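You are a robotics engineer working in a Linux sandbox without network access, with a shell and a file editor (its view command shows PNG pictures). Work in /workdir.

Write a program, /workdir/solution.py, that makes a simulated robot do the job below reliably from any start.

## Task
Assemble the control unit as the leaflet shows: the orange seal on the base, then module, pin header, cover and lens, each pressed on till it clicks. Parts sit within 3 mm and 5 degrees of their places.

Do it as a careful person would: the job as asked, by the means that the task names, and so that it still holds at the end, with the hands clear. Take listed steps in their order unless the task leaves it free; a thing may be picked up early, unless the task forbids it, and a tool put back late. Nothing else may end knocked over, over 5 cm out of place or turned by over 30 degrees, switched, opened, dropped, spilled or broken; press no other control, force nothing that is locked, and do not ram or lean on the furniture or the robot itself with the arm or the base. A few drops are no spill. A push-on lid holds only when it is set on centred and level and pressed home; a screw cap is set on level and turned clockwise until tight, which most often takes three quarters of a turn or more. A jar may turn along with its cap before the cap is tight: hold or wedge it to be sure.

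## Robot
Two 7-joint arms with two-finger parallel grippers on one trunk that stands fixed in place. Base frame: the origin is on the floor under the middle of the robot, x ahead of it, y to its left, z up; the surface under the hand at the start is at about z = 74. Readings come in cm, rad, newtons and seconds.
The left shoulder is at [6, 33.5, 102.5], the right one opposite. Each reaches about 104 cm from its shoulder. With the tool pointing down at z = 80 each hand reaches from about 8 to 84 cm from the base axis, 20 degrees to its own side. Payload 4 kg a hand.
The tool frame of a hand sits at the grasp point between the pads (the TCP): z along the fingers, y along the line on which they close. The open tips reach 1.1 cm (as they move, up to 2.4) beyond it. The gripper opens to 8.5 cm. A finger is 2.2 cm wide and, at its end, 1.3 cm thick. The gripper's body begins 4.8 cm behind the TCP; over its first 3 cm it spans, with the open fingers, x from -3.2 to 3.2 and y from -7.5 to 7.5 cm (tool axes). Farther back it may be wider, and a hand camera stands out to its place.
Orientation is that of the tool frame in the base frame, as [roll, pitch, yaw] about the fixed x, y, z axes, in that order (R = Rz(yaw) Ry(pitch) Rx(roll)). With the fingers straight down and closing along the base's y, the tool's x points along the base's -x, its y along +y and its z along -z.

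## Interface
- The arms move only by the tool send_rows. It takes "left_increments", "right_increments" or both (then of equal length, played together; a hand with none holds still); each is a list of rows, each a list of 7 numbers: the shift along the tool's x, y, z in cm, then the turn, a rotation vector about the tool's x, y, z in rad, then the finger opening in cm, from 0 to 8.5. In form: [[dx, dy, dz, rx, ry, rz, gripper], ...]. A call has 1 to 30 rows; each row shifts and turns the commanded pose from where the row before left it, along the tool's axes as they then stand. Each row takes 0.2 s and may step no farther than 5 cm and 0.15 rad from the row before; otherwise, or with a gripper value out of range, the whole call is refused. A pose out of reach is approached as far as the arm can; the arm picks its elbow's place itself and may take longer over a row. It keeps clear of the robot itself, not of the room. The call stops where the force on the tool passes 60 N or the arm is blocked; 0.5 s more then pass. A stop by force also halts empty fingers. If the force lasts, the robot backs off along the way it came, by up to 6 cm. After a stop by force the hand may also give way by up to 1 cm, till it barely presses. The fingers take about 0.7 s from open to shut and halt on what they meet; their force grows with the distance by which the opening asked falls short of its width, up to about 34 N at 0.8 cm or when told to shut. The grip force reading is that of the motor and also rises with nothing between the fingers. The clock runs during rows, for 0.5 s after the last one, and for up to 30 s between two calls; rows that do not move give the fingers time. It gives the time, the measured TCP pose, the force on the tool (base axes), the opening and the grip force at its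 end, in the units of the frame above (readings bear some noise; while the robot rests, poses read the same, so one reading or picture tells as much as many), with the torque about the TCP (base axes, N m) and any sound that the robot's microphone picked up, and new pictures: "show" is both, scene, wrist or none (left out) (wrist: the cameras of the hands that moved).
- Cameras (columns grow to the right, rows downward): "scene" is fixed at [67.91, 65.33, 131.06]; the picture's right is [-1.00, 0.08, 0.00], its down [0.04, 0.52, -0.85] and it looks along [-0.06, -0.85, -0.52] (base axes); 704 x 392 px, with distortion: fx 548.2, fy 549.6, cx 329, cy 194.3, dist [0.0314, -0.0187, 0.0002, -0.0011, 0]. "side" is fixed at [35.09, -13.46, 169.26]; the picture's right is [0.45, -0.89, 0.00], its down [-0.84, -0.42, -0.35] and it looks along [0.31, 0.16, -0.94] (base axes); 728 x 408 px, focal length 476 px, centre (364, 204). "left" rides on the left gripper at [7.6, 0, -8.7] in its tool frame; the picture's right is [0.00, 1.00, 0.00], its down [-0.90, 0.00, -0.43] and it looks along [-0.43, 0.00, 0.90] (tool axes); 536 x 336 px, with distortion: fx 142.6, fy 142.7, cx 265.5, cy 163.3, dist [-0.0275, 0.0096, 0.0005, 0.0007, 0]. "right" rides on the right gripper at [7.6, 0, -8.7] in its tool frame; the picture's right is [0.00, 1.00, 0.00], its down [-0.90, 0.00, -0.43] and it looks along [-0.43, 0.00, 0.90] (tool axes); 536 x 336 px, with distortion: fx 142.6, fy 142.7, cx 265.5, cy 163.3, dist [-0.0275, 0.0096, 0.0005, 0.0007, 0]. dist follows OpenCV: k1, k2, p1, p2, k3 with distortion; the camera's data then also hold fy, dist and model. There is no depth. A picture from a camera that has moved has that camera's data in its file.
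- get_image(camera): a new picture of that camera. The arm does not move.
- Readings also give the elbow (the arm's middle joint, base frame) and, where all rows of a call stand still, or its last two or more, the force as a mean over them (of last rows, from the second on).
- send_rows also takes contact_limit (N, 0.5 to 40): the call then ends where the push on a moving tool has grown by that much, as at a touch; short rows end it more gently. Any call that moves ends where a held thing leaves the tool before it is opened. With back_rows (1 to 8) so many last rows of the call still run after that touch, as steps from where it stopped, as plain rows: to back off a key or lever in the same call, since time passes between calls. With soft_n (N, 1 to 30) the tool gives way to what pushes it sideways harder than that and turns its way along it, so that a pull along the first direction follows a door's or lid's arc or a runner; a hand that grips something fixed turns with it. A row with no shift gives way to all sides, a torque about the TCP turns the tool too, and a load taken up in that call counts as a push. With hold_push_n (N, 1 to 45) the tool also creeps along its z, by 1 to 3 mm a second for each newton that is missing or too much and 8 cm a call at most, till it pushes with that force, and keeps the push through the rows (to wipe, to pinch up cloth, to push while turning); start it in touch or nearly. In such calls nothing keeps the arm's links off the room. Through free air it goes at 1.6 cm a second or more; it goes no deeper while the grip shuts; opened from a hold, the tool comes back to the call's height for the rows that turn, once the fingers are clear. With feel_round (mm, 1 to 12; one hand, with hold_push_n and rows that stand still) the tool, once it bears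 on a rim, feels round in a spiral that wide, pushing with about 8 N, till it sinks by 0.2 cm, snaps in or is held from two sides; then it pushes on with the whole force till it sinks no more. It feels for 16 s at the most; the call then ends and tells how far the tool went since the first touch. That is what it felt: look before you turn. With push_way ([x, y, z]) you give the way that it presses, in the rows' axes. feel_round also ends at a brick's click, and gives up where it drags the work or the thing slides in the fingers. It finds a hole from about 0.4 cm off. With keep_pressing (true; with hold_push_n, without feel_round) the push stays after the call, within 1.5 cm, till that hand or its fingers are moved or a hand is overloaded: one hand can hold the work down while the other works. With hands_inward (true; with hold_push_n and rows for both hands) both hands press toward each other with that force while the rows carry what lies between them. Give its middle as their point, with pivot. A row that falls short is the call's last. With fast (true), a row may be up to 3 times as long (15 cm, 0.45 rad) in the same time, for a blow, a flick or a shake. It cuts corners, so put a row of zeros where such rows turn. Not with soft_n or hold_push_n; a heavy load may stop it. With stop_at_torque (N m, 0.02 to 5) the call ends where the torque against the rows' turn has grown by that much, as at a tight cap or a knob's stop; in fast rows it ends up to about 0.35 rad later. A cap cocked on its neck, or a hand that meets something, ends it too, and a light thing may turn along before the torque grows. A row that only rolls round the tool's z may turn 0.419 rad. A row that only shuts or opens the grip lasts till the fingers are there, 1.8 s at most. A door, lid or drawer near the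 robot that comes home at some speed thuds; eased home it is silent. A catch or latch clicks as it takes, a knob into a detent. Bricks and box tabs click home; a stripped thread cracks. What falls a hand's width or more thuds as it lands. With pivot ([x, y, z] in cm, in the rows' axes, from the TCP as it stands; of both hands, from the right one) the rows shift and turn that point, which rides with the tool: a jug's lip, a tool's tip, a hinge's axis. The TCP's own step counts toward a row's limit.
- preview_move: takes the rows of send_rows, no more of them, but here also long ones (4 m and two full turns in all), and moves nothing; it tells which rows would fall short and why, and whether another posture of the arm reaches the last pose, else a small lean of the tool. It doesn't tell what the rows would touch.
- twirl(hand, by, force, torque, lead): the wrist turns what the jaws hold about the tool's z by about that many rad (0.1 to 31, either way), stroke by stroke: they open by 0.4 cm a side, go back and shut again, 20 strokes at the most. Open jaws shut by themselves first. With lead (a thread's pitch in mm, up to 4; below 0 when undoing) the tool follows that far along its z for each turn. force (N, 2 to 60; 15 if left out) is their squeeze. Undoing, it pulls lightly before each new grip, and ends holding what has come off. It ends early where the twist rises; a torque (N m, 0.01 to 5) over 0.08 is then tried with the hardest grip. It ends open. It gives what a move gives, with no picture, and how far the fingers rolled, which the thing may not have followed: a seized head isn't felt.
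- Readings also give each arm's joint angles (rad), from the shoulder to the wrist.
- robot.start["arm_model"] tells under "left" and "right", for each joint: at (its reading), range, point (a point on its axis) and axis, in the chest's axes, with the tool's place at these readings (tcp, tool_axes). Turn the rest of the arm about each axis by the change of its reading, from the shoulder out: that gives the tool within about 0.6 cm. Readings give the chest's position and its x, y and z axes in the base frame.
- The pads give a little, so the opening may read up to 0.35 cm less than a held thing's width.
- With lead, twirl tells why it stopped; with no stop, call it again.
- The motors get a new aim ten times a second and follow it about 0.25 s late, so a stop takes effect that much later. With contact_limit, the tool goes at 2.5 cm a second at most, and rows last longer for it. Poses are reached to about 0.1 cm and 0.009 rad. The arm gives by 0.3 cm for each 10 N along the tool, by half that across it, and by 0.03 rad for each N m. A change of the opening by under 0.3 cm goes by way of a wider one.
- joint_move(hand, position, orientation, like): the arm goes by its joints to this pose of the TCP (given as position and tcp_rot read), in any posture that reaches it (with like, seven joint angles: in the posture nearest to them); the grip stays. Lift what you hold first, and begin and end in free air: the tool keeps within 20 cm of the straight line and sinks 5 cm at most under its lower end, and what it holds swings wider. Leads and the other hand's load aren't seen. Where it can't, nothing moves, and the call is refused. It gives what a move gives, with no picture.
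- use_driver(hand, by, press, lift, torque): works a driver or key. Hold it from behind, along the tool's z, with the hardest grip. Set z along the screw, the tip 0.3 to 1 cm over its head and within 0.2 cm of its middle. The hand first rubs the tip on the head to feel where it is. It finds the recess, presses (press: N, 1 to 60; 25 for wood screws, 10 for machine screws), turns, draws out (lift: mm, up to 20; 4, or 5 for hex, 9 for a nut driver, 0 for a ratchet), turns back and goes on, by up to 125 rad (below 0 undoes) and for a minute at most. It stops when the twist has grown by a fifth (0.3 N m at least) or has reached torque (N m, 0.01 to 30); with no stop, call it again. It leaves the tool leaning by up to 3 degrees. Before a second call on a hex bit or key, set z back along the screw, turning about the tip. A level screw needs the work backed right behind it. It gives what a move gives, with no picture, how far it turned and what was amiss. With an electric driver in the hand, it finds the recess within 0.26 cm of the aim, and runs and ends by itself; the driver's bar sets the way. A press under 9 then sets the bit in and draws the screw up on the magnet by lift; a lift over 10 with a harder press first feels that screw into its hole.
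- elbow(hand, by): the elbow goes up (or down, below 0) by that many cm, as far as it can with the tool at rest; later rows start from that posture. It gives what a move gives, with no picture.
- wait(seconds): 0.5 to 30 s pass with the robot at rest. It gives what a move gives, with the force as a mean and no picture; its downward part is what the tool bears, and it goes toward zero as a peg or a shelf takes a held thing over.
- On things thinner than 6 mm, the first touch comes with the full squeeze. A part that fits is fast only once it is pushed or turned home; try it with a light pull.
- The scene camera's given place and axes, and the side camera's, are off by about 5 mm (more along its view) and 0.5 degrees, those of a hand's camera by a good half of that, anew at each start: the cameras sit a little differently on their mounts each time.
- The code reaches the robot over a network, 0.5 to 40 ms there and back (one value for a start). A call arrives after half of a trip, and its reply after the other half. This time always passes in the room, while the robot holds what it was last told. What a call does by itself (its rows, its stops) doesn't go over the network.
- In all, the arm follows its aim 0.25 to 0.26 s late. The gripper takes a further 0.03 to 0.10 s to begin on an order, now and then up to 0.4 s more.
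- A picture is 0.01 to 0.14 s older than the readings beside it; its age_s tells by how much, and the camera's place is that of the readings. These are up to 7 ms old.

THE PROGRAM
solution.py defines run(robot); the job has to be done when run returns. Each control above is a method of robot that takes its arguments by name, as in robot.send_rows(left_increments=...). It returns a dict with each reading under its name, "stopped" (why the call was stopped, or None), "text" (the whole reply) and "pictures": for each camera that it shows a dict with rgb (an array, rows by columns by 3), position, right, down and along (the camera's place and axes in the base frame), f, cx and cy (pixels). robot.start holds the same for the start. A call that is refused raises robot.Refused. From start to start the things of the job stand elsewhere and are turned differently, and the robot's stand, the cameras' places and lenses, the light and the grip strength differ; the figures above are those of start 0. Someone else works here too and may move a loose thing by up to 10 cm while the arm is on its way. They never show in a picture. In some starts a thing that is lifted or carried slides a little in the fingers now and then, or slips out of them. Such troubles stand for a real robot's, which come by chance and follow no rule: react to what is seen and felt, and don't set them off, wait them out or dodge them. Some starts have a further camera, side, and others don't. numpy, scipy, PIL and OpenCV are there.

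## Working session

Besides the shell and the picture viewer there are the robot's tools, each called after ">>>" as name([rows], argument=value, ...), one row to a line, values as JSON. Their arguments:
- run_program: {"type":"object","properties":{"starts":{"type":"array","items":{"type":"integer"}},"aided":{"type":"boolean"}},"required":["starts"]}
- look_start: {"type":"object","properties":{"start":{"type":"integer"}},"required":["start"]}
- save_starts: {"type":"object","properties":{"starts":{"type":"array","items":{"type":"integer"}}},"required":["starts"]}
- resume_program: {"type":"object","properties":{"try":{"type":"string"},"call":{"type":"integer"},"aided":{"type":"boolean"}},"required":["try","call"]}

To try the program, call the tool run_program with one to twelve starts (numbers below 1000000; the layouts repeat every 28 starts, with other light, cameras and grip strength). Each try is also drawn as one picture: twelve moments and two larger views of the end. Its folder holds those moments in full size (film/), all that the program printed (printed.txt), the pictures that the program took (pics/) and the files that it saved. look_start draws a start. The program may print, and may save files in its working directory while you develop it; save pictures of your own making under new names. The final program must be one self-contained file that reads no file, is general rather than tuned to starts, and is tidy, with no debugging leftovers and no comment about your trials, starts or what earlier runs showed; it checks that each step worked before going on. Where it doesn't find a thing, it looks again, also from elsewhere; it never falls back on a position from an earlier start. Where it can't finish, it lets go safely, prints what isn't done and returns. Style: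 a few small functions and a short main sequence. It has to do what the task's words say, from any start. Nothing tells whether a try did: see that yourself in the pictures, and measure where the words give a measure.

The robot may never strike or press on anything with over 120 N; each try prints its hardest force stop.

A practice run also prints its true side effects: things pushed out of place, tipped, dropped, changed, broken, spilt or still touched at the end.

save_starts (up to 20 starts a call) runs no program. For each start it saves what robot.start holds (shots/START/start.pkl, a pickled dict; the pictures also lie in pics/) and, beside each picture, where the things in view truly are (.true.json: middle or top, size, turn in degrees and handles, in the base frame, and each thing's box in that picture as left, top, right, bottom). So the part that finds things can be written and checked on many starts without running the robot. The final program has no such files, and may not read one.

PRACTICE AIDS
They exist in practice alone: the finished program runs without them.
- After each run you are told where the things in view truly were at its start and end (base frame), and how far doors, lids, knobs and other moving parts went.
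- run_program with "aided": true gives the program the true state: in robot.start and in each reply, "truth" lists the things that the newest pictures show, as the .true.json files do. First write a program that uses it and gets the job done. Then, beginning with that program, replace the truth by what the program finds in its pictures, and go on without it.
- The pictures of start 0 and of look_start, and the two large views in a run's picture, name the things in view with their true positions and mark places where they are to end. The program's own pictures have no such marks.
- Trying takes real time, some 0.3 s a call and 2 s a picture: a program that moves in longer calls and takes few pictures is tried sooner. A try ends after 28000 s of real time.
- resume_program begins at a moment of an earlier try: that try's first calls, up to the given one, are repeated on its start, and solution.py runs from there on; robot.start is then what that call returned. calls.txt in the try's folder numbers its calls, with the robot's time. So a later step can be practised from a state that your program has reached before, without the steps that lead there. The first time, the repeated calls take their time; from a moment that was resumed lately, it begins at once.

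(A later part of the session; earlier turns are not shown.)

```bash
cd /workdir && ls && cat build.sh && wc -l src/* dev/* && cat src/a_motion.py src/b_models.py
```

```text
__pycache__
build.sh
dev
lg.sh
mont.py
old
pics
runs
shots
solution.py
src
start0
tab.py
#!/bin/bash
# dev build
cd /workdir; cat src/a_motion.py src/b_models.py src/c_vision.py src/d_bench.py src/e_plan.py src/f_main.py dev/devlib.py $@ > solution.py; python3 -m py_compile solution.py && wc -l solution.py
  201 src/a_motion.py
  112 src/b_models.py
  282 src/c_vision.py
  214 src/d_bench.py
  122 src/e_plan.py
  184 src/f_main.py
   69 dev/b_models_param.py
   20 dev/bias.py
   19 dev/brief.py
   34 dev/c1.py
   15 dev/data.py
   65 dev/devlib.py
   52 dev/dims.py
   23 dev/e1.py
   24 dev/e2.py
   37 dev/e3.py
   45 dev/e4.py
    4 dev/ed.py
   34 dev/fitvar.py
   15 dev/inhand.py
   63 dev/lib0.py
   26 dev/meas.py
   13 dev/remeasure.py
   52 dev/vis.py
   33 dev/x1.py
 1758 total
"""Assemble the control unit: seal, module, pin header, cover and lens onto the base.

Lengths are in cm, angles in rad, and poses are 4 x 4 matrices in the robot's base frame.
"""
import itertools
from contextlib import suppress
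from dataclasses import dataclass

import cv2
import numpy as np
from scipy import ndimage
from scipy.spatial.transform import Rotation

# ---------------------------------------------------------------- geometry

UP = np.array([0., 0., 1.])
FINGERS_DOWN = np.diag([1., -1., -1., 1.])


def pose(shift=(0, 0, 0), turn=(0, 0, 0)):
    """A pose from a shift and a rotation vector."""
    matrix = np.eye(4)
    matrix[:3, :3] = Rotation.from_rotvec(turn).as_matrix()
    matrix[:3, 3] = shift
    return matrix


def apply(matrix, points):
    return points @ np.swapaxes(matrix[..., :3, :3], -1, -2) + matrix[..., None, :3, 3]


def between(start, goal):
    """The shift and the rotation vector from one pose to another, in the first one's axes."""
    step = np.linalg.inv(start) @ goal
    return step[:3, 3], Rotation.from_matrix(step[:3, :3]).as_rotvec()


def excess(value, limit):
    return np.maximum(value - limit, 0)


def raised(matrix, by):
    return pose(by * UP) @ matrix


def tool_pose(point, heading, lean=(0, 0, 0)):
    """Fingers down with the camera toward the heading, then leant by a rotation vector."""
    return pose(point, lean) @ pose(turn=heading * UP) @ FINGERS_DOWN


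def heading_of(tool):
    return np.arctan2(tool[..., 1, 0] + tool[..., 0, 1], tool[..., 0, 0] - tool[..., 1, 1])


def lean_of(tool):
    upright = tool_pose((0, 0, 0), heading_of(tool))
    return Rotation.from_matrix(tool[:3, :3] @ upright[:3, :3].T).as_rotvec()


# ---------------------------------------------------------------- the hands

WIDE = 8.5                  # full opening
REACH = 72.8                # from the shoulder to the wrist's centre, with a margin
WRIST = 31.0                # from the wrist's centre to the TCP
MID_ROLL = 0.5              # middle of the last joint's useful range
TOUCH = 4                   # newtons that end a careful move


def fingertip(opening):
    """How far the fingertips reach beyond the TCP."""
    return np.interp(opening, [0, 1, 3, 4, 5.5, 6.5, 7.5, 8.5], [2.39, 2.44, 2.36, 2.25, 2.0, 1.77, 1.46, 1.1])


def hand_outline(closed, opened):
    """Points on the hand, in the tool frame, as its fingers go from one opening to another."""
    points = [(x, y, z) for x, width, z in ((3.2, 7.5, -4.8), (-3.2, 7.5, -4.8), (3.2, 3.5, -4.8), (-3.2, 3.5, -4.8),
                                            (10.7, 2.5, -8), (10.7, 2.5, -12), (7, 2.5, -8), (-6.2, 2.5, -9),
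                                            (9.5, 4.5, -15), (-4.5, 4.5, -30)) for y in (-width, width)]
    for x, side in itertools.product(np.linspace(-1.1, 1.1, 5), (-1, 1)):
        points += [(x, side * (opening / 2 + out), fingertip(opening) - back) for opening, out, back in (
            (closed, .35, 0), (closed, 1.1, 0), (opened, .7, 0), (opened, 1.4, 0), (opened, 1.6, 1.7), (opened, 3.3, 3.5))]
    return np.array(points)


class Setback(Exception):
    """A step did not work out."""


class Hand:
    """One arm. Every move is worked out from the measured pose."""

    def __init__(self, robot, side):
        self.robot, self.side = robot, side
        self.sign = 1 if side == "left" else -1
        self.shoulder = np.array([6, 33.5 * self.sign, 102.5])
        self.home = tool_pose((36, 46 * self.sign, 98), -2.0 * self.sign)
        self.mount = np.eye(4)          # correction of the camera's given pose
        self.balance = 1                # correction of its colours
        self.grip = WIDE                # the opening asked for
        self.task = None                # the plan for the part that it holds
        self.clicks = 0
        self.read(robot.start)

    def read(self, reply):
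        self.reply = reply
        self.tool = pose(reply[f"{self.side}_position"])
        self.tool[:3, :3] = Rotation.from_euler("xyz", reply[f"{self.side}_tcp_rot"]).as_matrix()
        self.opening = reply[f"{self.side}_opening"]
        self.force = np.array(reply[f"{self.side}_ft_force"])
        self.clicks += reply["text"].count("snap")
        self.last_joint = reply[f"{self.side}_joint angles"][6]

    @property
    def holding(self):
        return self.task and self.opening > self.grip + .2

    def stretch(self, tool):
        """The vector from the shoulder to the wrist's centre."""
        return tool[..., :3, 3] - WRIST * tool[..., :3, 2] - self.shoulder

    def bearing(self, tool):
        arm = self.stretch(tool)
        return np.arctan2(arm[..., 1], arm[..., 0])

    def roll(self, tool):
        """About the angle of the last joint, which cannot turn through its stop."""
        near = self.last_joint if tool is self.tool else MID_ROLL
        angle = self.sign * (self.bearing(tool) - heading_of(tool))
        return near + (angle - near + np.pi) % (2 * np.pi) - np.pi

    def path(self, start, goal, step=4.5, turn=.13):
        """Poses along a straight line, turning the way that the last joint allows."""
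        ends = [np.r_[t[:3, 3], self.bearing(t) - self.sign * self.roll(t), lean_of(t)] for t in (start, goal)]
        change = ends[1] - ends[0]
        count = 1 + int(max(np.linalg.norm(change[:3]) / step, np.linalg.norm(change[3:]) / turn))
        return np.array([tool_pose(v[:3], v[3], v[4:]) for v in np.linspace(*ends, count + 1)])

    def rows(self, waypoints, step, turn):
        legs = [self.path(start, goal, step, turn) for start, goal in itertools.pairwise([self.tool, *waypoints])]
        return [[*np.concatenate(between(a, b)).tolist(), float(self.grip)] for leg in legs for a, b in itertools.pairwise(leg)]

    def send(self, rows, **options):
        """Play rows; True if they all ran."""
        for first in range(0, len(rows), 30):
            self.read(self.robot.send_rows(**{f"{self.side}_increments": rows[first:first + 30]}, show="none", **options))
            note(self)  # DEV
            if "left the tool" in self.reply["text"]:
                self.stay(4)
                return False
            if self.task and not self.holding:
                raise Setback(f"the {self.task.part.name} has slipped out of the fingers")
            if self.reply["stopped"] or "out of reach" in self.reply["text"]:
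                return False
        return True

    def move(self, *waypoints, step=4.5, **options):
        return self.send(self.rows(waypoints, step, .13), **options)

    def settle(self, goal):
        """Take out what the arm's friction leaves of the way to the goal."""
        for _ in range(5):
            shift, turn = between(self.tool, goal)
            if np.abs(shift).max() < .04 and np.abs(turn).max() < .006:
                break
            if not self.move(self.tool @ pose(.8 * shift, .8 * turn), contact_limit=TOUCH):
                break

    def stay(self, count=1):
        return self.send([[0, 0, 0, 0, 0, 0, float(self.grip)]] * count)

    def set_grip(self, opening):
        self.grip = np.clip(opening, 0, WIDE)
        self.stay(4)

    def reaches(self, *waypoints):
        """Whether the arm can pass through all these poses."""
        try:
            reply = self.robot.preview_move(**{f"{self.side}_increments": self.rows(waypoints, 25, .7)})
        except self.robot.Refused:
            return False
        if "short" in reply["text"]: log('   preview', self.side, reply["text"][:300])  # DEV
        return "short" not in reply["text"]

    def facing(self, point, roll, offset):
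        """A pose that has a point at an offset in its frame, leant as far as the reach demands."""
        outward = np.r_[(point - self.shoulder)[:2], 0]
        heading = np.arctan2(outward[1], outward[0]) - self.sign * roll
        axis = np.cross(outward, UP) / np.linalg.norm(outward)
        for lean in np.arange(0, .7, .05):
            tool = tool_pose(point, heading, lean * axis) @ pose(-offset - 6 * lean * UP)
            if np.linalg.norm(self.stretch(tool)) < REACH - 1:
                break
        return tool

    def strain(self, tools):
        """A cost for poses near the arm's limits, infinite beyond them."""
        arm, roll = self.stretch(tools), self.roll(tools)
        length = np.linalg.norm(arm, axis=-1)
        backward = -np.sum(arm[..., :2] * tools[..., :2, 2], axis=-1) / length
        cost = .25 * excess(length, REACH - 2.5) + 3 * excess(np.abs(roll - .4), 2.2) + 10 * excess(backward, .45)
        return np.where((length < REACH) & (roll > -2.25) & (roll < 3.3), cost, np.inf)


# ---------------------------------------------------------------- the parts

BENCH, LIGHT, DARK, ORANGE, GREEN, BLUE, RED = range(7)
COLOURS = np.array([[112, 138, 160], [135, 145, 152], [50, 56, 65], [160, 90, 58],
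                    [45, 100, 70], [39, 59, 110], [125, 45, 52]], np.float32)


def box(x0, x1, y1, y0=None):
    y0 = -y1 if y0 is None else y0
    return np.array([[x0, y0], [x1, y0], [x1, y1], [x0, y1]])


def disc(x, radius):
    angles = np.arange(12) * np.pi / 6
    return radius * np.c_[np.cos(angles), np.sin(angles)] + (x, 0)


def solid(colour, z0, z1, outline, holes=(), top=None):
    """The faces of an upright prism in drawing order, each as (colour, z0, z1, contours)."""
    def ring(points, z):
        return np.c_[points, np.full(len(points), z)]

    def walls(lower, upper):
        lower, upper = ring(lower, z0), ring(upper, z1)
        return [[np.array([lower[i - 1], lower[i], upper[i], upper[i - 1]])] for i in range(len(lower))]

    top = outline if top is None else top
    faces = [[ring(contour, z1) for contour in (top, *holes)]]
    if z1 > z0:
        inside = [wall for hole in holes for wall in walls(hole[::-1], hole[::-1])]
        faces = inside + walls(outline, top) + faces + [[ring(contour, z0) for contour in (outline[::-1], *holes)]]
    return [(colour, z0, z1, contours) for contours in faces]


def marking(colour, z, outline, holes=()):
    return solid(colour, z, z, outline, holes)


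def shifted(model, shift):
    return [(colour, z0 + shift[2], z1 + shift[2], [contour + shift for contour in contours])
            for colour, z0, z1, contours in model]


def corners(model):
    return np.concatenate([face[3][0] for face in model])


BASE = [*solid(LIGHT, 0, .46, box(-6.19, 6.19, 2.9)),
        *marking(DARK, .46, disc(-5.31, .31)), *marking(DARK, .46, disc(5.31, .31)),
        *solid(LIGHT, .46, .84, box(-3.86, 3.86, 2.36)), *solid(LIGHT, .84, .96, box(-3.86, 3.86, 2.36)),
        *solid(DARK, .96, 1.5, box(-3.7, 3.7, 2.2), [box(-.58, .6, 1.18), box(2.23, 3.17, .97)]),
        *marking(LIGHT, 1.5, box(-3.56, 1.17, 1.66), [box(-3.44, 1.05, 1.54)])]
SEAL = solid(ORANGE, 0, .4, box(-4.4, 4.4, 2.9), [box(-3.9, 3.9, 2.4)])
MODULE = [*solid(DARK, 0, .42, box(.7, 1.7, 1.1)), *solid(GREEN, .42, 1.37, box(-2.27, 2.27, 1.57)),
          *solid(DARK, 1.37, 1.5, box(.55, 1.1, .4, -.25)), *solid(GREEN, 1.37, 1.76, box(-1.98, .28, 1.09)),
          *marking(LIGHT, 1.76, box(-1.98, .28, 1.09), [box(-1.83, .13, .94)]),
          *marking(GREEN, 1.76, box(-1.58, -.17, .66, .09)), *marking(GREEN, 1.76, box(-1.08, -.67, -.2, -.7)),
          *solid(LIGHT, 1.37, 1.82, box(1.26, 2.07, 1.08)), *marking(DARK, 1.82, box(1.44, 1.89, .9))]
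HEADER = [*solid(DARK, 0, .42, box(-.39, .39, .9)), *solid(BLUE, .42, 2.4, box(-.68, .68, 1.38)),
          *solid(BLUE, 2.4, 2.98, box(-.68, .68, 1.38)), *solid(BLUE, 2.98, 3.56, box(-.57, .57, 1.27)),
          *marking(BLUE, 3.56, box(-.42, .42, 1.13))]
COVER = [*solid(LIGHT, 0, 2.67, box(-4.26, 4.26, 2.76)), *marking(DARK, 2.67, box(1.97, 3.44, 1.43)),
         *marking(LIGHT, 2.67, box(-3.48, .89, -1.75, -2.06)),
         *solid(LIGHT, 2.67, 2.95, disc(-1.52, .79)), *marking(DARK, 2.95, disc(-1.52, .33))]
LENS = [*solid(RED, 0, .58, disc(0, .29)), *solid(RED, .58, 1.2, disc(0, .66)),
        *solid(RED, 1.2, 1.6, disc(0, .66), top=disc(0, .3))]


@dataclass
class Grip:
    """Two opposite faces of a part by which it can be held."""
    heading: float          # of the faces' length in the part; the fingers close square to it
    width: float
    length: float
    heights: tuple          # lower and upper edge of the faces
    floors: tuple           # (half width, height) of what the fingertips must stay above at the seat
    aside: float = 0        # of the faces' middle from the part's, along the closing line


@dataclass
class Part:
    name: str
    model: list
    symmetry: int = 1       # how many headings look and fit alike
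    turns: tuple = ((0, 0, 0),)     # the ways it may lie, the usual one first
    tilt: float = .3        # how far it may lean when it lies the usual way
    seat: tuple = (0, 0, 0)         # its place in the base's frame
    entry: float = 0        # height above the seat at which it first meets the unit
    grips: tuple = ()
    clicks: bool = True
    tumble: float = np.pi           # how far it can be tilted before it looks as it did before

    def alike(self, place):
        return np.array([place @ pose(turn=2 * np.pi * k / self.symmetry * UP) for k in range(self.symmetry)])


QUARTER = np.pi / 2
HOUSING = Part("base", BASE, tilt=.002)
PARTS = (
    Part("seal", SEAL, 2, seat=(0, 0, .46), entry=1.05, clicks=False, tumble=QUARTER,
         grips=(Grip(0, 5.8, 8.8, (0, .4), ((1.1, .06),)),
                Grip(0, .5, 5.4, (0, .4), (), 2.65), Grip(QUARTER, .5, 2.4, (0, .4), (), 4.15))),
    Part("module", MODULE, 1, ((0, -.14, 0), (QUARTER, 0, 0), (-QUARTER, 0, 0)), seat=(-1.19, 0, 1.08), entry=.45,
         grips=(Grip(0, 3.2, 4.6, (.42, 1.35), ((1.1, .55),)), Grip(QUARTER, 4.6, 3.2, (.42, 1.35), ((1.1, .55),)))),
    Part("header", HEADER, 2, ((0, 0, 0), (0, QUARTER, 0), (QUARTER, 0, 0)), .02, (2.7, 0, 1.08), .45,
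         (Grip(0, 2.8, 1.4, (.42, 3), ((1.1, 1),)), Grip(QUARTER, 1.4, 2.8, (.42, 3), ((1.1, 1.95),)))),
    Part("cover", COVER, 1, seat=(0, 0, .88), entry=3.8, grips=(Grip(0, 5.5, 8.5, (0, 2.67), ((1.1, .6),)),)),
    Part("lens", LENS, 12, ((0, 0, 0), (0, QUARTER, 0)), .02, (-1.53, 0, 3.27), .6,
         (Grip(0, 1.34, .5, (.58, 1.25), ((.42, .66), (1.1, .4))),)))
MODELS = dict(base=BASE, seal=SEAL, module=MODULE, header=HEADER, cover=COVER, lens=LENS)  # DEV
```

```bash
cd /workdir && cat src/c_vision.py src/d_bench.py
```

```text
# ---------------------------------------------------------------- seeing

SOFT, TRUST, OUTLIER = 0.8, 0.02, 12
MOUNT_DOUBT = np.array([.3, .3, .3, .006, .006, .006])
BENCH_HEIGHT = 74.0         # about; a touch tells more
FINE = 4                    # subpixels per pixel when a part is drawn


def blur(image, sigma):
    return cv2.GaussianBlur(image, (2 * int(2.5 * sigma + .5) + 1,) * 2, sigma)


def classify(rgb):
    """The colour class of each pixel of a balanced picture."""
    red, green, blue = np.moveaxis(blur(rgb, 0.6), -1, 0)
    total = red + green + blue + 1
    warmth, tint = (red - blue) / total, (green - (red + blue) / 2) / total
    return np.select([total < 90, tint > .035, (warmth > -.03) & (tint < -.28 * (warmth + .12) - .005), warmth > .02,
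                      (warmth < -.17) & (tint < -.03), total < np.where(warmth < -.1, 190, 240), warmth < -.09],
                     [DARK, GREEN, RED, ORANGE, BLUE, DARK, BENCH], LIGHT)


class View:
    """A pinhole camera with, for each colour, how much each pixel speaks for it (1) or against it (-1)."""

    def __init__(self, given, lens, hand=None):
        self.given, self.lens, self.hand = given, lens, hand
        self.rgb = self.hidden = self.evidence = None

    @property
    def camera(self):
        return self.given @ self.hand.mount if self.hand else self.given

    def project(self, points):
        local = apply(np.linalg.inv(self.camera), points) @ self.lens.T
        return local[..., :2] / np.maximum(local[..., 2:], 1e-3)

    def sample(self, image, points):
        """The image's values at points in space, NaN where these are out of sight."""
        column, row = np.moveaxis(np.clip(np.rint(self.project(points)), -1, 1e4).astype(int), -1, 0)
        inside = (column >= 0) & (column < image.shape[1]) & (row >= 0) & (row < image.shape[0])
        row, column = row * inside, column * inside
        values = image[row, column].astype(np.float32)
        values[~inside | self.hidden[row, column]] = np.nan
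        return values


def behind_gripper(view):
    """The pixels whose rays meet the fingers, the gripper's body or what it holds."""
    camera = np.linalg.inv(view.hand.tool) @ view.camera
    rows, columns = np.indices(view.rgb.shape[:2])
    rays = np.dstack([columns, rows, np.ones_like(rows)]) @ (camera[:3, :3] @ np.linalg.inv(view.lens)).T
    _, y, z = np.moveaxis(camera[:3, 3] + rays * ((1.2 - camera[0, 3]) / np.minimum(rays[..., :1], -1e-6)), -1, 0)
    return (z < -4.3) | ((z < 1.6) & (np.abs(y) > 2.9)) if view.hand.grip == WIDE else z < 5


def hand_view(hand, picture=None):  # DEV signature
    """A picture from the hand's camera, undistorted and balanced by the bench's colour."""
    if picture is None:  # DEV
        hand.stay()
        picture = seen(hand, hand.robot.get_image(camera=hand.side))["pictures"][hand.side]
    given = pose(picture["position"])
    given[:3, :3] = np.c_[picture["right"], picture["down"], picture["along"]]
    lens = np.array([[picture["f"], 0, picture["cx"]], [0, picture.get("fy", picture["f"]), picture["cy"]], [0, 0, 1]])
    view = View(given, lens, hand)
    view.rgb = np.float32(cv2.undistort(picture["rgb"], lens, np.array(picture.get("dist", np.zeros(5)))))
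    view.hidden = behind_gripper(view) | (view.rgb.max(axis=2) == 0)
    middle = np.mgrid[52:78:1., -40:40:1., BENCH_HEIGHT:BENCH_HEIGHT + 1].reshape(3, -1).T
    samples = view.sample(view.rgb, middle)
    if np.isfinite(samples[:, 0]).sum() > 300:
        hand.balance = COLOURS[BENCH] / np.nanmedian(samples, axis=0)
    view.rgb *= hand.balance
    view.classes = classify(view.rgb)
    view.evidence = np.float32([np.where(view.classes == colour, 1, -1) for colour in range(len(COLOURS))])
    return view


CELL = 0.25
GRID = np.moveaxis(np.mgrid[30:100:CELL, -60:60:CELL, 0:1], 0, -1)[:, :, 0]


def top_view(views, height):
    """The views merged into one from far above, true for things at this height."""
    layers = np.array([view.sample(view.classes, GRID + height * UP) for view in views])
    seen = np.maximum(np.isfinite(layers).sum(axis=0), 1)
    top = View(tool_pose(GRID[0, 0] + (height + 1e4) * UP, np.pi / 2), np.diag([1e4 / CELL, 1e4 / CELL, 1]))
    top.evidence = np.float32([2 * (layers == colour).sum(axis=0) / seen - 1 for colour in range(len(COLOURS))])
    return top


def distance_to(mask):
    return ndimage.distance_transform_edt(~mask) * CELL


def beyond_bench(bare):
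    """Where the bench ends or the leaflet stands: the wide areas in which no bare bench was seen."""
    size = int(12 / CELL)
    return ndimage.maximum_filter(ndimage.uniform_filter(np.float32(bare), size) < .04, size + 2)


class Patch:
    """The piece of a view round a part, in which the part's model is drawn and compared."""

    def __init__(self, view, model, place, margin):
        self.view, self.model = view, model
        pixels = view.project(apply(place, corners(model)))
        size = np.array(view.evidence.shape[:0:-1])
        self.low = np.clip(pixels.min(axis=0) - margin, 0, size - 8).astype(int)
        high = np.clip(pixels.max(axis=0) + margin, self.low + 8, size).astype(int)
        self.box = np.s_[self.low[1]:high[1], self.low[0]:high[0]]
        self.shape = tuple(high - self.low)[::-1]
        self.colours = np.array([face[0] for face in model])
        contours = [contour for face in model for contour in face[3]]
        self.points = np.concatenate(contours)
        self.cuts = np.cumsum([len(contour) for contour in contours])[:-1]
        firsts = np.array([face[3][0][:3] for face in model])
        self.origins, self.normals = firsts[:, 0], np.cross(firsts[:, 1] - firsts[:, 0], firsts[:, 2] - firsts[:, 1])

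    def draw(self, place, fine):
        """The numbers of the faces in sight, and how much of each pixel each of them covers."""
        eye = (np.linalg.inv(place) @ self.view.camera)[:3, 3]
        pixels = (self.view.project(apply(place, self.points)) - self.low + .5) * fine - .5
        outlines = iter(np.split(np.rint(np.clip(pixels, -1e4, 1e4) * 16).astype(np.int32), self.cuts))
        polygons = [[next(outlines) for _ in face[3]] for face in self.model]
        facing = np.flatnonzero(np.sum((eye - self.origins) * self.normals, axis=1) > 0)
        image = np.zeros(np.multiply(self.shape, fine), np.uint8)
        for i in sorted(facing, key=lambda i: min(eye[2] - self.model[i][1], self.model[i][2] - eye[2])):
            cv2.fillPoly(image, polygons[i], int(i + 1), shift=4)
        faces = np.union1d(np.flatnonzero(cv2.calcHist([image], [0], None, [255], [1, 256])), facing[:1])
        masks = (cv2.compare(image, int(i + 1), cv2.CMP_EQ) for i in faces)
        return faces, np.float32([cv2.resize(mask, self.shape[::-1], interpolation=cv2.INTER_AREA) for mask in masks]) / 255

    def layers(self, place):
        """How much of each pixel each of the model's colours covers, and the main colour."""
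        faces, cover = self.draw(place, 2)
        layers = {colour: cover[self.colours[faces] == colour].sum(axis=0) for colour in set(self.colours[faces])}
        return layers, max(layers, key=lambda colour: layers[colour].sum())

    def has_colour(self, place):
        """Whether the picture shows the model's main colour where it should."""
        layers, main = self.layers(place)
        return layers[main][self.view.classes[self.box] == main].sum() > .55 * layers[main].sum()

    def agreement(self, place, shifts):
        """How well the picture's colours agree with the model's at each shift."""
        wanted, main = self.layers(place)
        inside = sum(wanted.values())
        wanted[main] -= .3 * (cv2.dilate(inside, np.ones((7, 7))) - inside)
        centre = apply(place, self.points).mean(axis=0)
        moves = np.rint(self.view.project(centre + shifts) - self.view.project(centre[None])).clip(-500, 500).astype(int)
        first, size = moves.min(axis=0), np.ptp(moves, axis=0) + self.shape[::-1]
        crop = np.c_[np.eye(2), -self.low - first]
        total = sum(cv2.matchTemplate(cv2.warpAffine(self.view.evidence[colour], crop, size), template, cv2.TM_CCORR)
                    for colour, template in wanted.items())
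        return total[moves[:, 1] - first[1], moves[:, 0] - first[0]]

    def background(self, alpha, colour):
        """The picture with the part, and all that has its colour, filled in from around."""
        rgb = self.view.rgb[self.box]
        own = cv2.dilate(np.uint8(self.view.classes[self.box] == colour), np.ones((3, 3)))
        known = np.float32((cv2.dilate(alpha, np.ones((3, 3))) < .1) & (own == 0))[..., None]
        filled = COLOURS[BENCH]
        for sigma in (8, 3, 1.2):
            filled = (blur(rgb * known, sigma) + .02 * filled) / (blur(known, sigma)[..., None] + .02)
        return np.where(known > 0, rgb, filled)

    def flow(self, place, faces, cover):
        """How each pixel's column and row change with each small shift and turn of the part."""
        camera = np.linalg.inv(place) @ self.view.camera
        eye, lens = camera[:3, 3], self.view.lens @ camera[:3, :3].T
        rows, columns = np.mgrid[self.box]
        rays = np.float32(np.dstack([columns, rows, np.ones_like(rows)]) @ np.linalg.inv(lens).T)
        depth = 1e-4 * np.linalg.norm(eye)
        for i, share in zip(faces, cover):
            extent = (self.model[i][3][0] - eye) @ lens[2]
            plane = (self.origins[i] - eye) @ self.normals[i] / np.minimum(rays @ self.normals[i], -1e-9)
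            depth = depth + share * np.clip(plane, extent.min(), extent.max())
        depth = (depth / (cover.sum(axis=0) + 1e-4))[..., None]
        shifts = [(lens[axis] - pixels[..., None] * lens[2]) / depth for axis, pixels in enumerate((columns, rows))]
        return np.float32([np.moveaxis(np.dstack([shift, np.cross(eye + rays * depth, shift)]), -1, 0) for shift in shifts])

    def equations(self, place, sigma):
        """The normal equations for a small step of the part, and the mismatch with and without the part.

        Each face takes the colour that the picture shows there; only detail of about the blur's size counts.
        """
        def band(image):
            return (blur(image, sigma) - blur(image, 2 + 2 * sigma)).reshape(-1, *image.shape[2:])

        faces, cover = self.draw(place, FINE)
        cover = np.array([blur(face, SOFT) for face in cover])
        rgb, alpha, palette = self.view.rgb[self.box], cover.sum(axis=0), COLOURS[self.colours[faces]]
        background = self.background(alpha, self.colours[faces[cover.sum(axis=(1, 2)).argmax()]])
        soft = blur(background, SOFT)
        design = np.array([band(face) for face in cover])
        solver = np.float32(np.linalg.inv(design @ design.T + TRUST * sigma ** 3 * np.eye(len(faces)))) @ design
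        rest = band(rgb - soft * (1 - alpha[..., None]))
        palette = palette + solver @ (rest - design.T @ palette)
        error, layer = rest - design.T @ palette, np.tensordot(cover, palette, (0, 0))
        edges = [np.gradient(layer, axis=axis) - soft * np.gradient(alpha, axis=axis)[..., None] for axis in (1, 0)]
        across, down = self.flow(place, faces, cover)[..., None]
        slopes = np.array([band(change) for change in -across * edges[0] - down * edges[1]])
        slopes -= design.T @ (solver @ slopes)
        size, bare = (np.sum(values ** 2, axis=1) / OUTLIER ** 2 for values in (error, band(rgb - soft)))
        weighted = (slopes / (1 + size)[:, None]).reshape(6, -1) / 30 ** 2
        return weighted @ slopes.reshape(6, -1).T, weighted @ error.ravel(), [np.log1p(size).sum(), np.log1p(bare).sum()]


def adjoint(matrix):
    """Carries a small step (shift, turn) from the axes of a pose into those of its parent."""
    rotation = matrix[:3, :3]
    return np.block([[rotation, np.cross(matrix[:3, 3], rotation.T).T], [np.zeros((3, 3)), rotation]])


@dataclass
class Belief:
    """Where a model is expected, and the doubt about that as shifts and turns about its middle."""
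    model: list
    place: np.ndarray
    doubt: tuple


def refine(belief, views, place, blurs, calibrate=False):
    """Move a model till it matches the views. Gives its place, and each view's mismatch with and without it.

    With calibrate, the mount of the camera that took the views is corrected as well.
    """
    hand, frame, inverse = views[0].hand, pose(middle_of(belief.model, belief.place)), np.linalg.inv
    prior = np.diag(1 / np.square(np.r_[belief.doubt, MOUNT_DOUBT * (1 if calibrate else 1e-4)]))
    patches = [Patch(view, belief.model, place, 12) for view in views]
    for sigma in blurs:
        strayed = between(frame, place @ inverse(belief.place) @ frame) + between(np.eye(4), hand.mount if calibrate else np.eye(4))
        matrix, vector, mismatch = prior, -prior @ np.concatenate(strayed), []
        for patch in patches:
            square, pull, cost = patch.equations(place, sigma)
            chain = np.c_[adjoint(inverse(place) @ frame), -adjoint(inverse(place) @ patch.view.camera)]
            matrix, vector, mismatch = matrix + chain.T @ square @ chain, vector + chain.T @ pull, mismatch + [cost]
        step = np.linalg.solve(matrix, vector)
        place = frame @ pose(step[:3], step[3:6]) @ inverse(frame) @ place
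        if calibrate:
            hand.mount = hand.mount @ pose(step[6:9], step[9:])
    return place, np.array(mismatch)


def best_fit(beliefs, views, calibrate=False):
    """Of several beliefs, the one that explains most. Gives its place and the share explained in each view."""
    fits = [(*refine(belief, views, belief.place, (3, 2, 2, 1.3)), belief) for belief in beliefs]
    place, _, belief = max(fits, key=lambda fit: np.diff(fit[1]).sum())
    if calibrate:
        place, _ = refine(belief, views, belief.place, (4, 4, 3, 3, 2, 1.3), calibrate)
    place, mismatch = refine(belief, views, place, (1, 1, 1), calibrate)
    coloured = [Patch(view, belief.model, place, 4).has_colour(place) for view in views]
    return place, coloured * (1 - mismatch[:, 0] / np.maximum(mismatch[:, 1], 1))


def search(model, views, places, shifts):
    """Each place at the shift where the colours agree best, the best first."""
    found = []
    for place in places:
        scores = sum(Patch(view, model, place, 4).agreement(place, shifts) for view in views)
        found.append((scores.max(), pose(shifts[scores.argmax()]) @ place))
    return [place for _, place in sorted(found, key=lambda entry: -entry[0])]


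def middle_of(model, place):
    points = corners(model)
    return apply(place, (points.min(axis=0) + points.max(axis=0))[None] / 2)[0]


def turned(model, place, turn):
    """A place turned about the model's middle."""
    middle = middle_of(model, place)
    return pose(middle, turn) @ pose(-middle) @ place


def resting(model, point, turn, headings=np.radians(np.arange(0, 360, 15))):
    """Poses of a model that lies on a point after a turn, one for each heading."""
    lying = pose(turn=turn)
    foot = np.r_[middle_of(model, lying)[:2], apply(lying, corners(model))[:, 2].min()]
    return [pose(point, heading * UP) @ pose(-foot) @ lying for heading in headings]


# ---------------------------------------------------------------- finding things

CLEAR = 5.5                 # height above the bench at which hands and parts travel
ENOUGH = .3                 # share of a picture's detail that a model must explain
SURVEY = ((57, 18, -2.9), (66, 10, 0), (62, 9, 1.4))    # x, y and heading of the left hand; the right one mirrors them
NEARBY = np.mgrid[-3:3.01:.15, -3:3.01:.15, 0:3.6:.5].reshape(3, -1).T      # shifts at which a model is tried
CLOSE = np.mgrid[-.6:.61:.1, -.6:.61:.1, -.6:.61:.2].reshape(3, -1).T


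class Bench:
    """The hands, and what they have found out about the bench and the things on it."""

    def __init__(self, robot):
        self.hands = [Hand(robot, side) for side in ("left", "right")]
        self.height = BENCH_HEIGHT
        self.overview = []                              # the views of the last survey
        self.room = np.zeros(GRID.shape[:2])            # from each cell to the next thing or edge
        self.beyond = np.zeros(GRID.shape[:2])          # how far each cell lies beyond the usable bench
        self.points = {}                                # where each thing was last seen or let go
        self.base, self.base_views = None, []
        self.fitted = []

    @property
    def clicks(self):
        return sum(hand.clicks for hand in self.hands)

    def nearest(self, point):
        return self.hands[int(point[1] < 0)]

    def overhang(self, points):
        """How far each point reaches into the space of the leaflet, which leans back from its foot."""
        cells = np.clip((points[..., :2] - GRID[0, 0, :2]) / CELL, 0, np.array(self.beyond.shape) - 1).astype(int)
        depth = self.beyond[cells[..., 0], cells[..., 1]] * (points[..., 0] > 65)
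        return excess(depth, .45 * excess(points[..., 2], self.height))

    def unit(self, *more):
        """The model of the base with the parts that are on it."""
        parts = [*self.fitted, *more]
        hidden = "module" if any(part.name == "cover" for part in parts) else None
        return BASE + [face for part in parts if part.name != hidden for face in shifted(part.model, part.seat)]


def travel(bench, hand, goal):
    """Go to a pose, or as near as keeps the hand and its load above all things and clear of the leaflet."""
    outline = hand_outline(hand.opening, hand.opening)
    if hand.task:
        outline = np.r_[outline, apply(np.linalg.inv(hand.task.hold), corners(hand.task.part.model))]

    def clearing(tools):
        points = apply(tools, outline)
        lift = excess(bench.height + CLEAR, points[..., 2].min())
        return pose((-bench.overhang(points + lift * UP).max(), 0, lift))

    goal = clearing(goal) @ goal
    for _ in range(3):
        start = raised(hand.tool, clearing(hand.tool)[2, 3])
        detour = clearing(hand.path(start, goal))
        waypoints = [start, detour @ start, detour @ goal, goal] if np.abs(detour[:3, 3]).max() > .3 else [start, goal]
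        if hand.move(*waypoints, step=2.5 if hand.task else 4.5):
            return
    if np.linalg.norm(hand.tool[:3, 3] - goal[:3, 3]) > 3:
        raise Setback(f"the {hand.side} hand does not get to {goal[:3, 3].round()}")


def call_up(bench, hand):
    """Park the other hand."""
    for other in bench.hands:
        if other is not hand and np.linalg.norm(between(other.tool, other.home)[0]) > 3:
            travel(bench, other, other.home)


def look(bench, hand, tool):
    call_up(bench, hand)
    travel(bench, hand, tool)
    return hand_view(hand)


def survey(bench):
    """Look the whole bench over with both hands."""
    bench.overview = [look(bench, hand, tool_pose((x, y * hand.sign, bench.height + 20), heading * hand.sign))
                      for hand in bench.hands for x, y, heading in SURVEY]
    bare = top_view(bench.overview, bench.height).evidence[BENCH] > 0
    bench.room, bench.beyond = distance_to(~bare), distance_to(~beyond_bench(bare))


def free_spots(bench, radius):
    """Points on the bench with that much room round them, nearest to the middle of both arms' reach first."""
    points = GRID[bench.room > min(radius, bench.room.max() - .5)] + bench.height * UP
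    for taken in bench.points.values():
        distance = np.linalg.norm(points - taken, axis=1)
        points = points[distance >= min(radius + 4, distance.max())]
    return points[np.argsort(np.linalg.norm(points[:, :2] - (58, 0), axis=1))]


def feel_height(bench):
    """Touch the bench with closed fingers where it is bare."""
    for _ in range(3):
        point = free_spots(bench, 6)[0]
        hand = bench.nearest(point)
        touch = hand.facing(point, 2, fingertip(0) * UP)
        view = look(bench, hand, touch)
        if np.nanmean(view.sample(view.classes == BENCH, GRID[:17, :17] - GRID[8, 8] + point)) > .97:
            break
        survey(bench)
    hand.set_grip(0)
    if hand.move(raised(touch, 1.2), step=1, contact_limit=TOUCH):
        hand.move(raised(touch, -1.2), step=.1, contact_limit=TOUCH)
    height = apply(hand.tool, hand_outline(0, 0))[:, 2].min()
    log('felt', hand.side, point, '%.3f' % height, hand.force, np.degrees(lean_of(hand.tool)))  # DEV
    if abs(height - bench.height) < 1:
        bench.height = height
    travel(bench, hand, hand.tool)
    hand.set_grip(WIDE)


def spot(bench, model, views, wrong):
    """The point on the bench at which views from afar seem to show a model, other than the wrong ones."""
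    top = top_view(views, bench.height + .65 * corners(model)[:, 2].max())
    top.evidence[:, bench.beyond > 0] = -1
    points = GRID[(bench.beyond == 0) & (np.abs(GRID[..., 1]) < 50)]
    for point in wrong:
        points = points[np.linalg.norm(points[:, :2] - point[:2], axis=1) > 2.5]
    places = resting(model, GRID[100, 200] + bench.height * UP, (0, 0, 0))
    return middle_of(model, search(model, [top], places, points - GRID[100, 200])[0])


def lay(bench, part, place):
    """A fitted place made to rest on the bench, where it nearly does."""
    for turn in part.turns:
        up = (place @ np.linalg.inv(pose(turn=turn)))[:3, 2]
        if up[2] > np.cos(.04):
            place = turned(part.model, place, np.cross(up, UP))
    gap = apply(place, corners(part.model))[:, 2].min() - bench.height
    return raised(place, -gap) if gap < .2 else place


def as_usual(part, model, views, point):
    """Beliefs about a part that lies near a point in one of its usual ways."""
    flat = part is HOUSING
    beliefs = []
    for turn in part.turns:
        upright = turn == part.turns[0]
        headings = np.radians(np.arange(0, 360 / (part.symmetry if upright else 1), 15))
        places = search(model, views, resting(model, point, turn, headings), NEARBY[NEARBY[:, 2] == 0] if flat else NEARBY)
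        places = places[:3 if upright else 1] + ([turned(model, places[0], np.pi * UP)] if len(headings) > 12 else [])
        tilt = part.tilt if upright else .1
        beliefs += [Belief(model, place, (2, 2, .005 if flat else 1, tilt, tilt, .3)) for place in places]
    return beliefs


def as_fallen(part, views, point):
    """Beliefs about a part that may lean on something in any way."""
    model = part.model
    turns = [tilt * np.array([np.cos(way), np.sin(way), 0]) for tilt in np.arange(.4, part.tumble, .45)
             for way in np.linspace(0, 2 * np.pi / part.symmetry, 1 + int(12 * np.sin(tilt) / part.symmetry), endpoint=False)]
    places = [place for turn in turns for place in resting(model, point, turn, np.radians(np.arange(0, 360, 24)))]
    places = search(model, views, places, NEARBY[NEARBY[:, 2] < 2])[:8]
    for step in (.2, .1, .1):
        nudges = step * np.r_[np.zeros((1, 3)), np.eye(3), -np.eye(3)]
        places = [search(model, views, [turned(model, place, nudge) for nudge in nudges], CLOSE)[0] for place in places]
    return [Belief(model, place, (2, 2, 1, .3, .3, .3)) for place in places]


def measure(bench, part, models, views, point, calibrate):
    """The place of a part that close views show near a point, and the share of each view that it explains."""
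    point = np.r_[point[:2], bench.height]
    beliefs = [belief for model in models for belief in as_usual(part, model, views, point)]
    place, shares = best_fit(beliefs, views, calibrate)
    if part is not HOUSING and np.median(shares) < 2.2 * ENOUGH:
        return best_fit([Belief(part.model, place, beliefs[0].doubt), *as_fallen(part, views, point)], views)
    return place, shares


def look_round(bench, hand, point, twist=0):
    """Close views of a point from three sides."""
    rolls = np.array([-1.3, .55, 2.4])[::1 if hand.roll(hand.tool) < MID_ROLL else -1] + twist
    return [look(bench, hand, hand.facing(point, roll, 6.5 * UP)) for roll in rolls]


def locate(bench, part, models, hand=None, calibrate=False):
    """Find a thing and measure its place from close by. Gives the place and the views."""
    holding, wrong = hand and hand.task, []
    point = bench.points.get(part.name)
    if point is None:
        point = spot(bench, models[0], bench.overview, wrong)
    for attempt in range(3 if holding else 9):
        viewer = hand or bench.nearest(point)
        if holding:
            roll = viewer.roll(viewer.task.goal @ viewer.task.hold)
            views = [look(bench, viewer, viewer.facing(point, roll, np.array([7, 0, 9])))]
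        else:
            views = look_round(bench, viewer, point, .2 * (attempt % 3))
        if calibrate:
            viewer.mount = np.eye(4)
        place, shares = measure(bench, part, models, views, point, calibrate)
        report(bench, 'locate', part, place, shares, views)  # DEV
        if (shares.min() - .15 if calibrate else np.median(shares)) > ENOUGH:
            bench.points[part.name] = middle_of(part.model, place)
            return lay(bench, part, place), views
        if attempt % 3 == 1 and not holding:
            survey(bench)
        elif attempt:
            wrong = wrong[-1:] + [point]
        point = spot(bench, models[0], views if attempt == 0 or holding else bench.overview, wrong)
    raise Setback(f"the {part.name} is not to be seen")


def locate_unit(bench, hand=None, maybe=None, calibrate=False):
    """Measure the base's place; one more part may be on it by now."""
    models = [bench.unit()] + ([bench.unit(maybe)] if maybe else [])
    bench.base, views = locate(bench, HOUSING, models, hand, calibrate)
    bench.base_views = views if len(views) > 1 else bench.base_views
```

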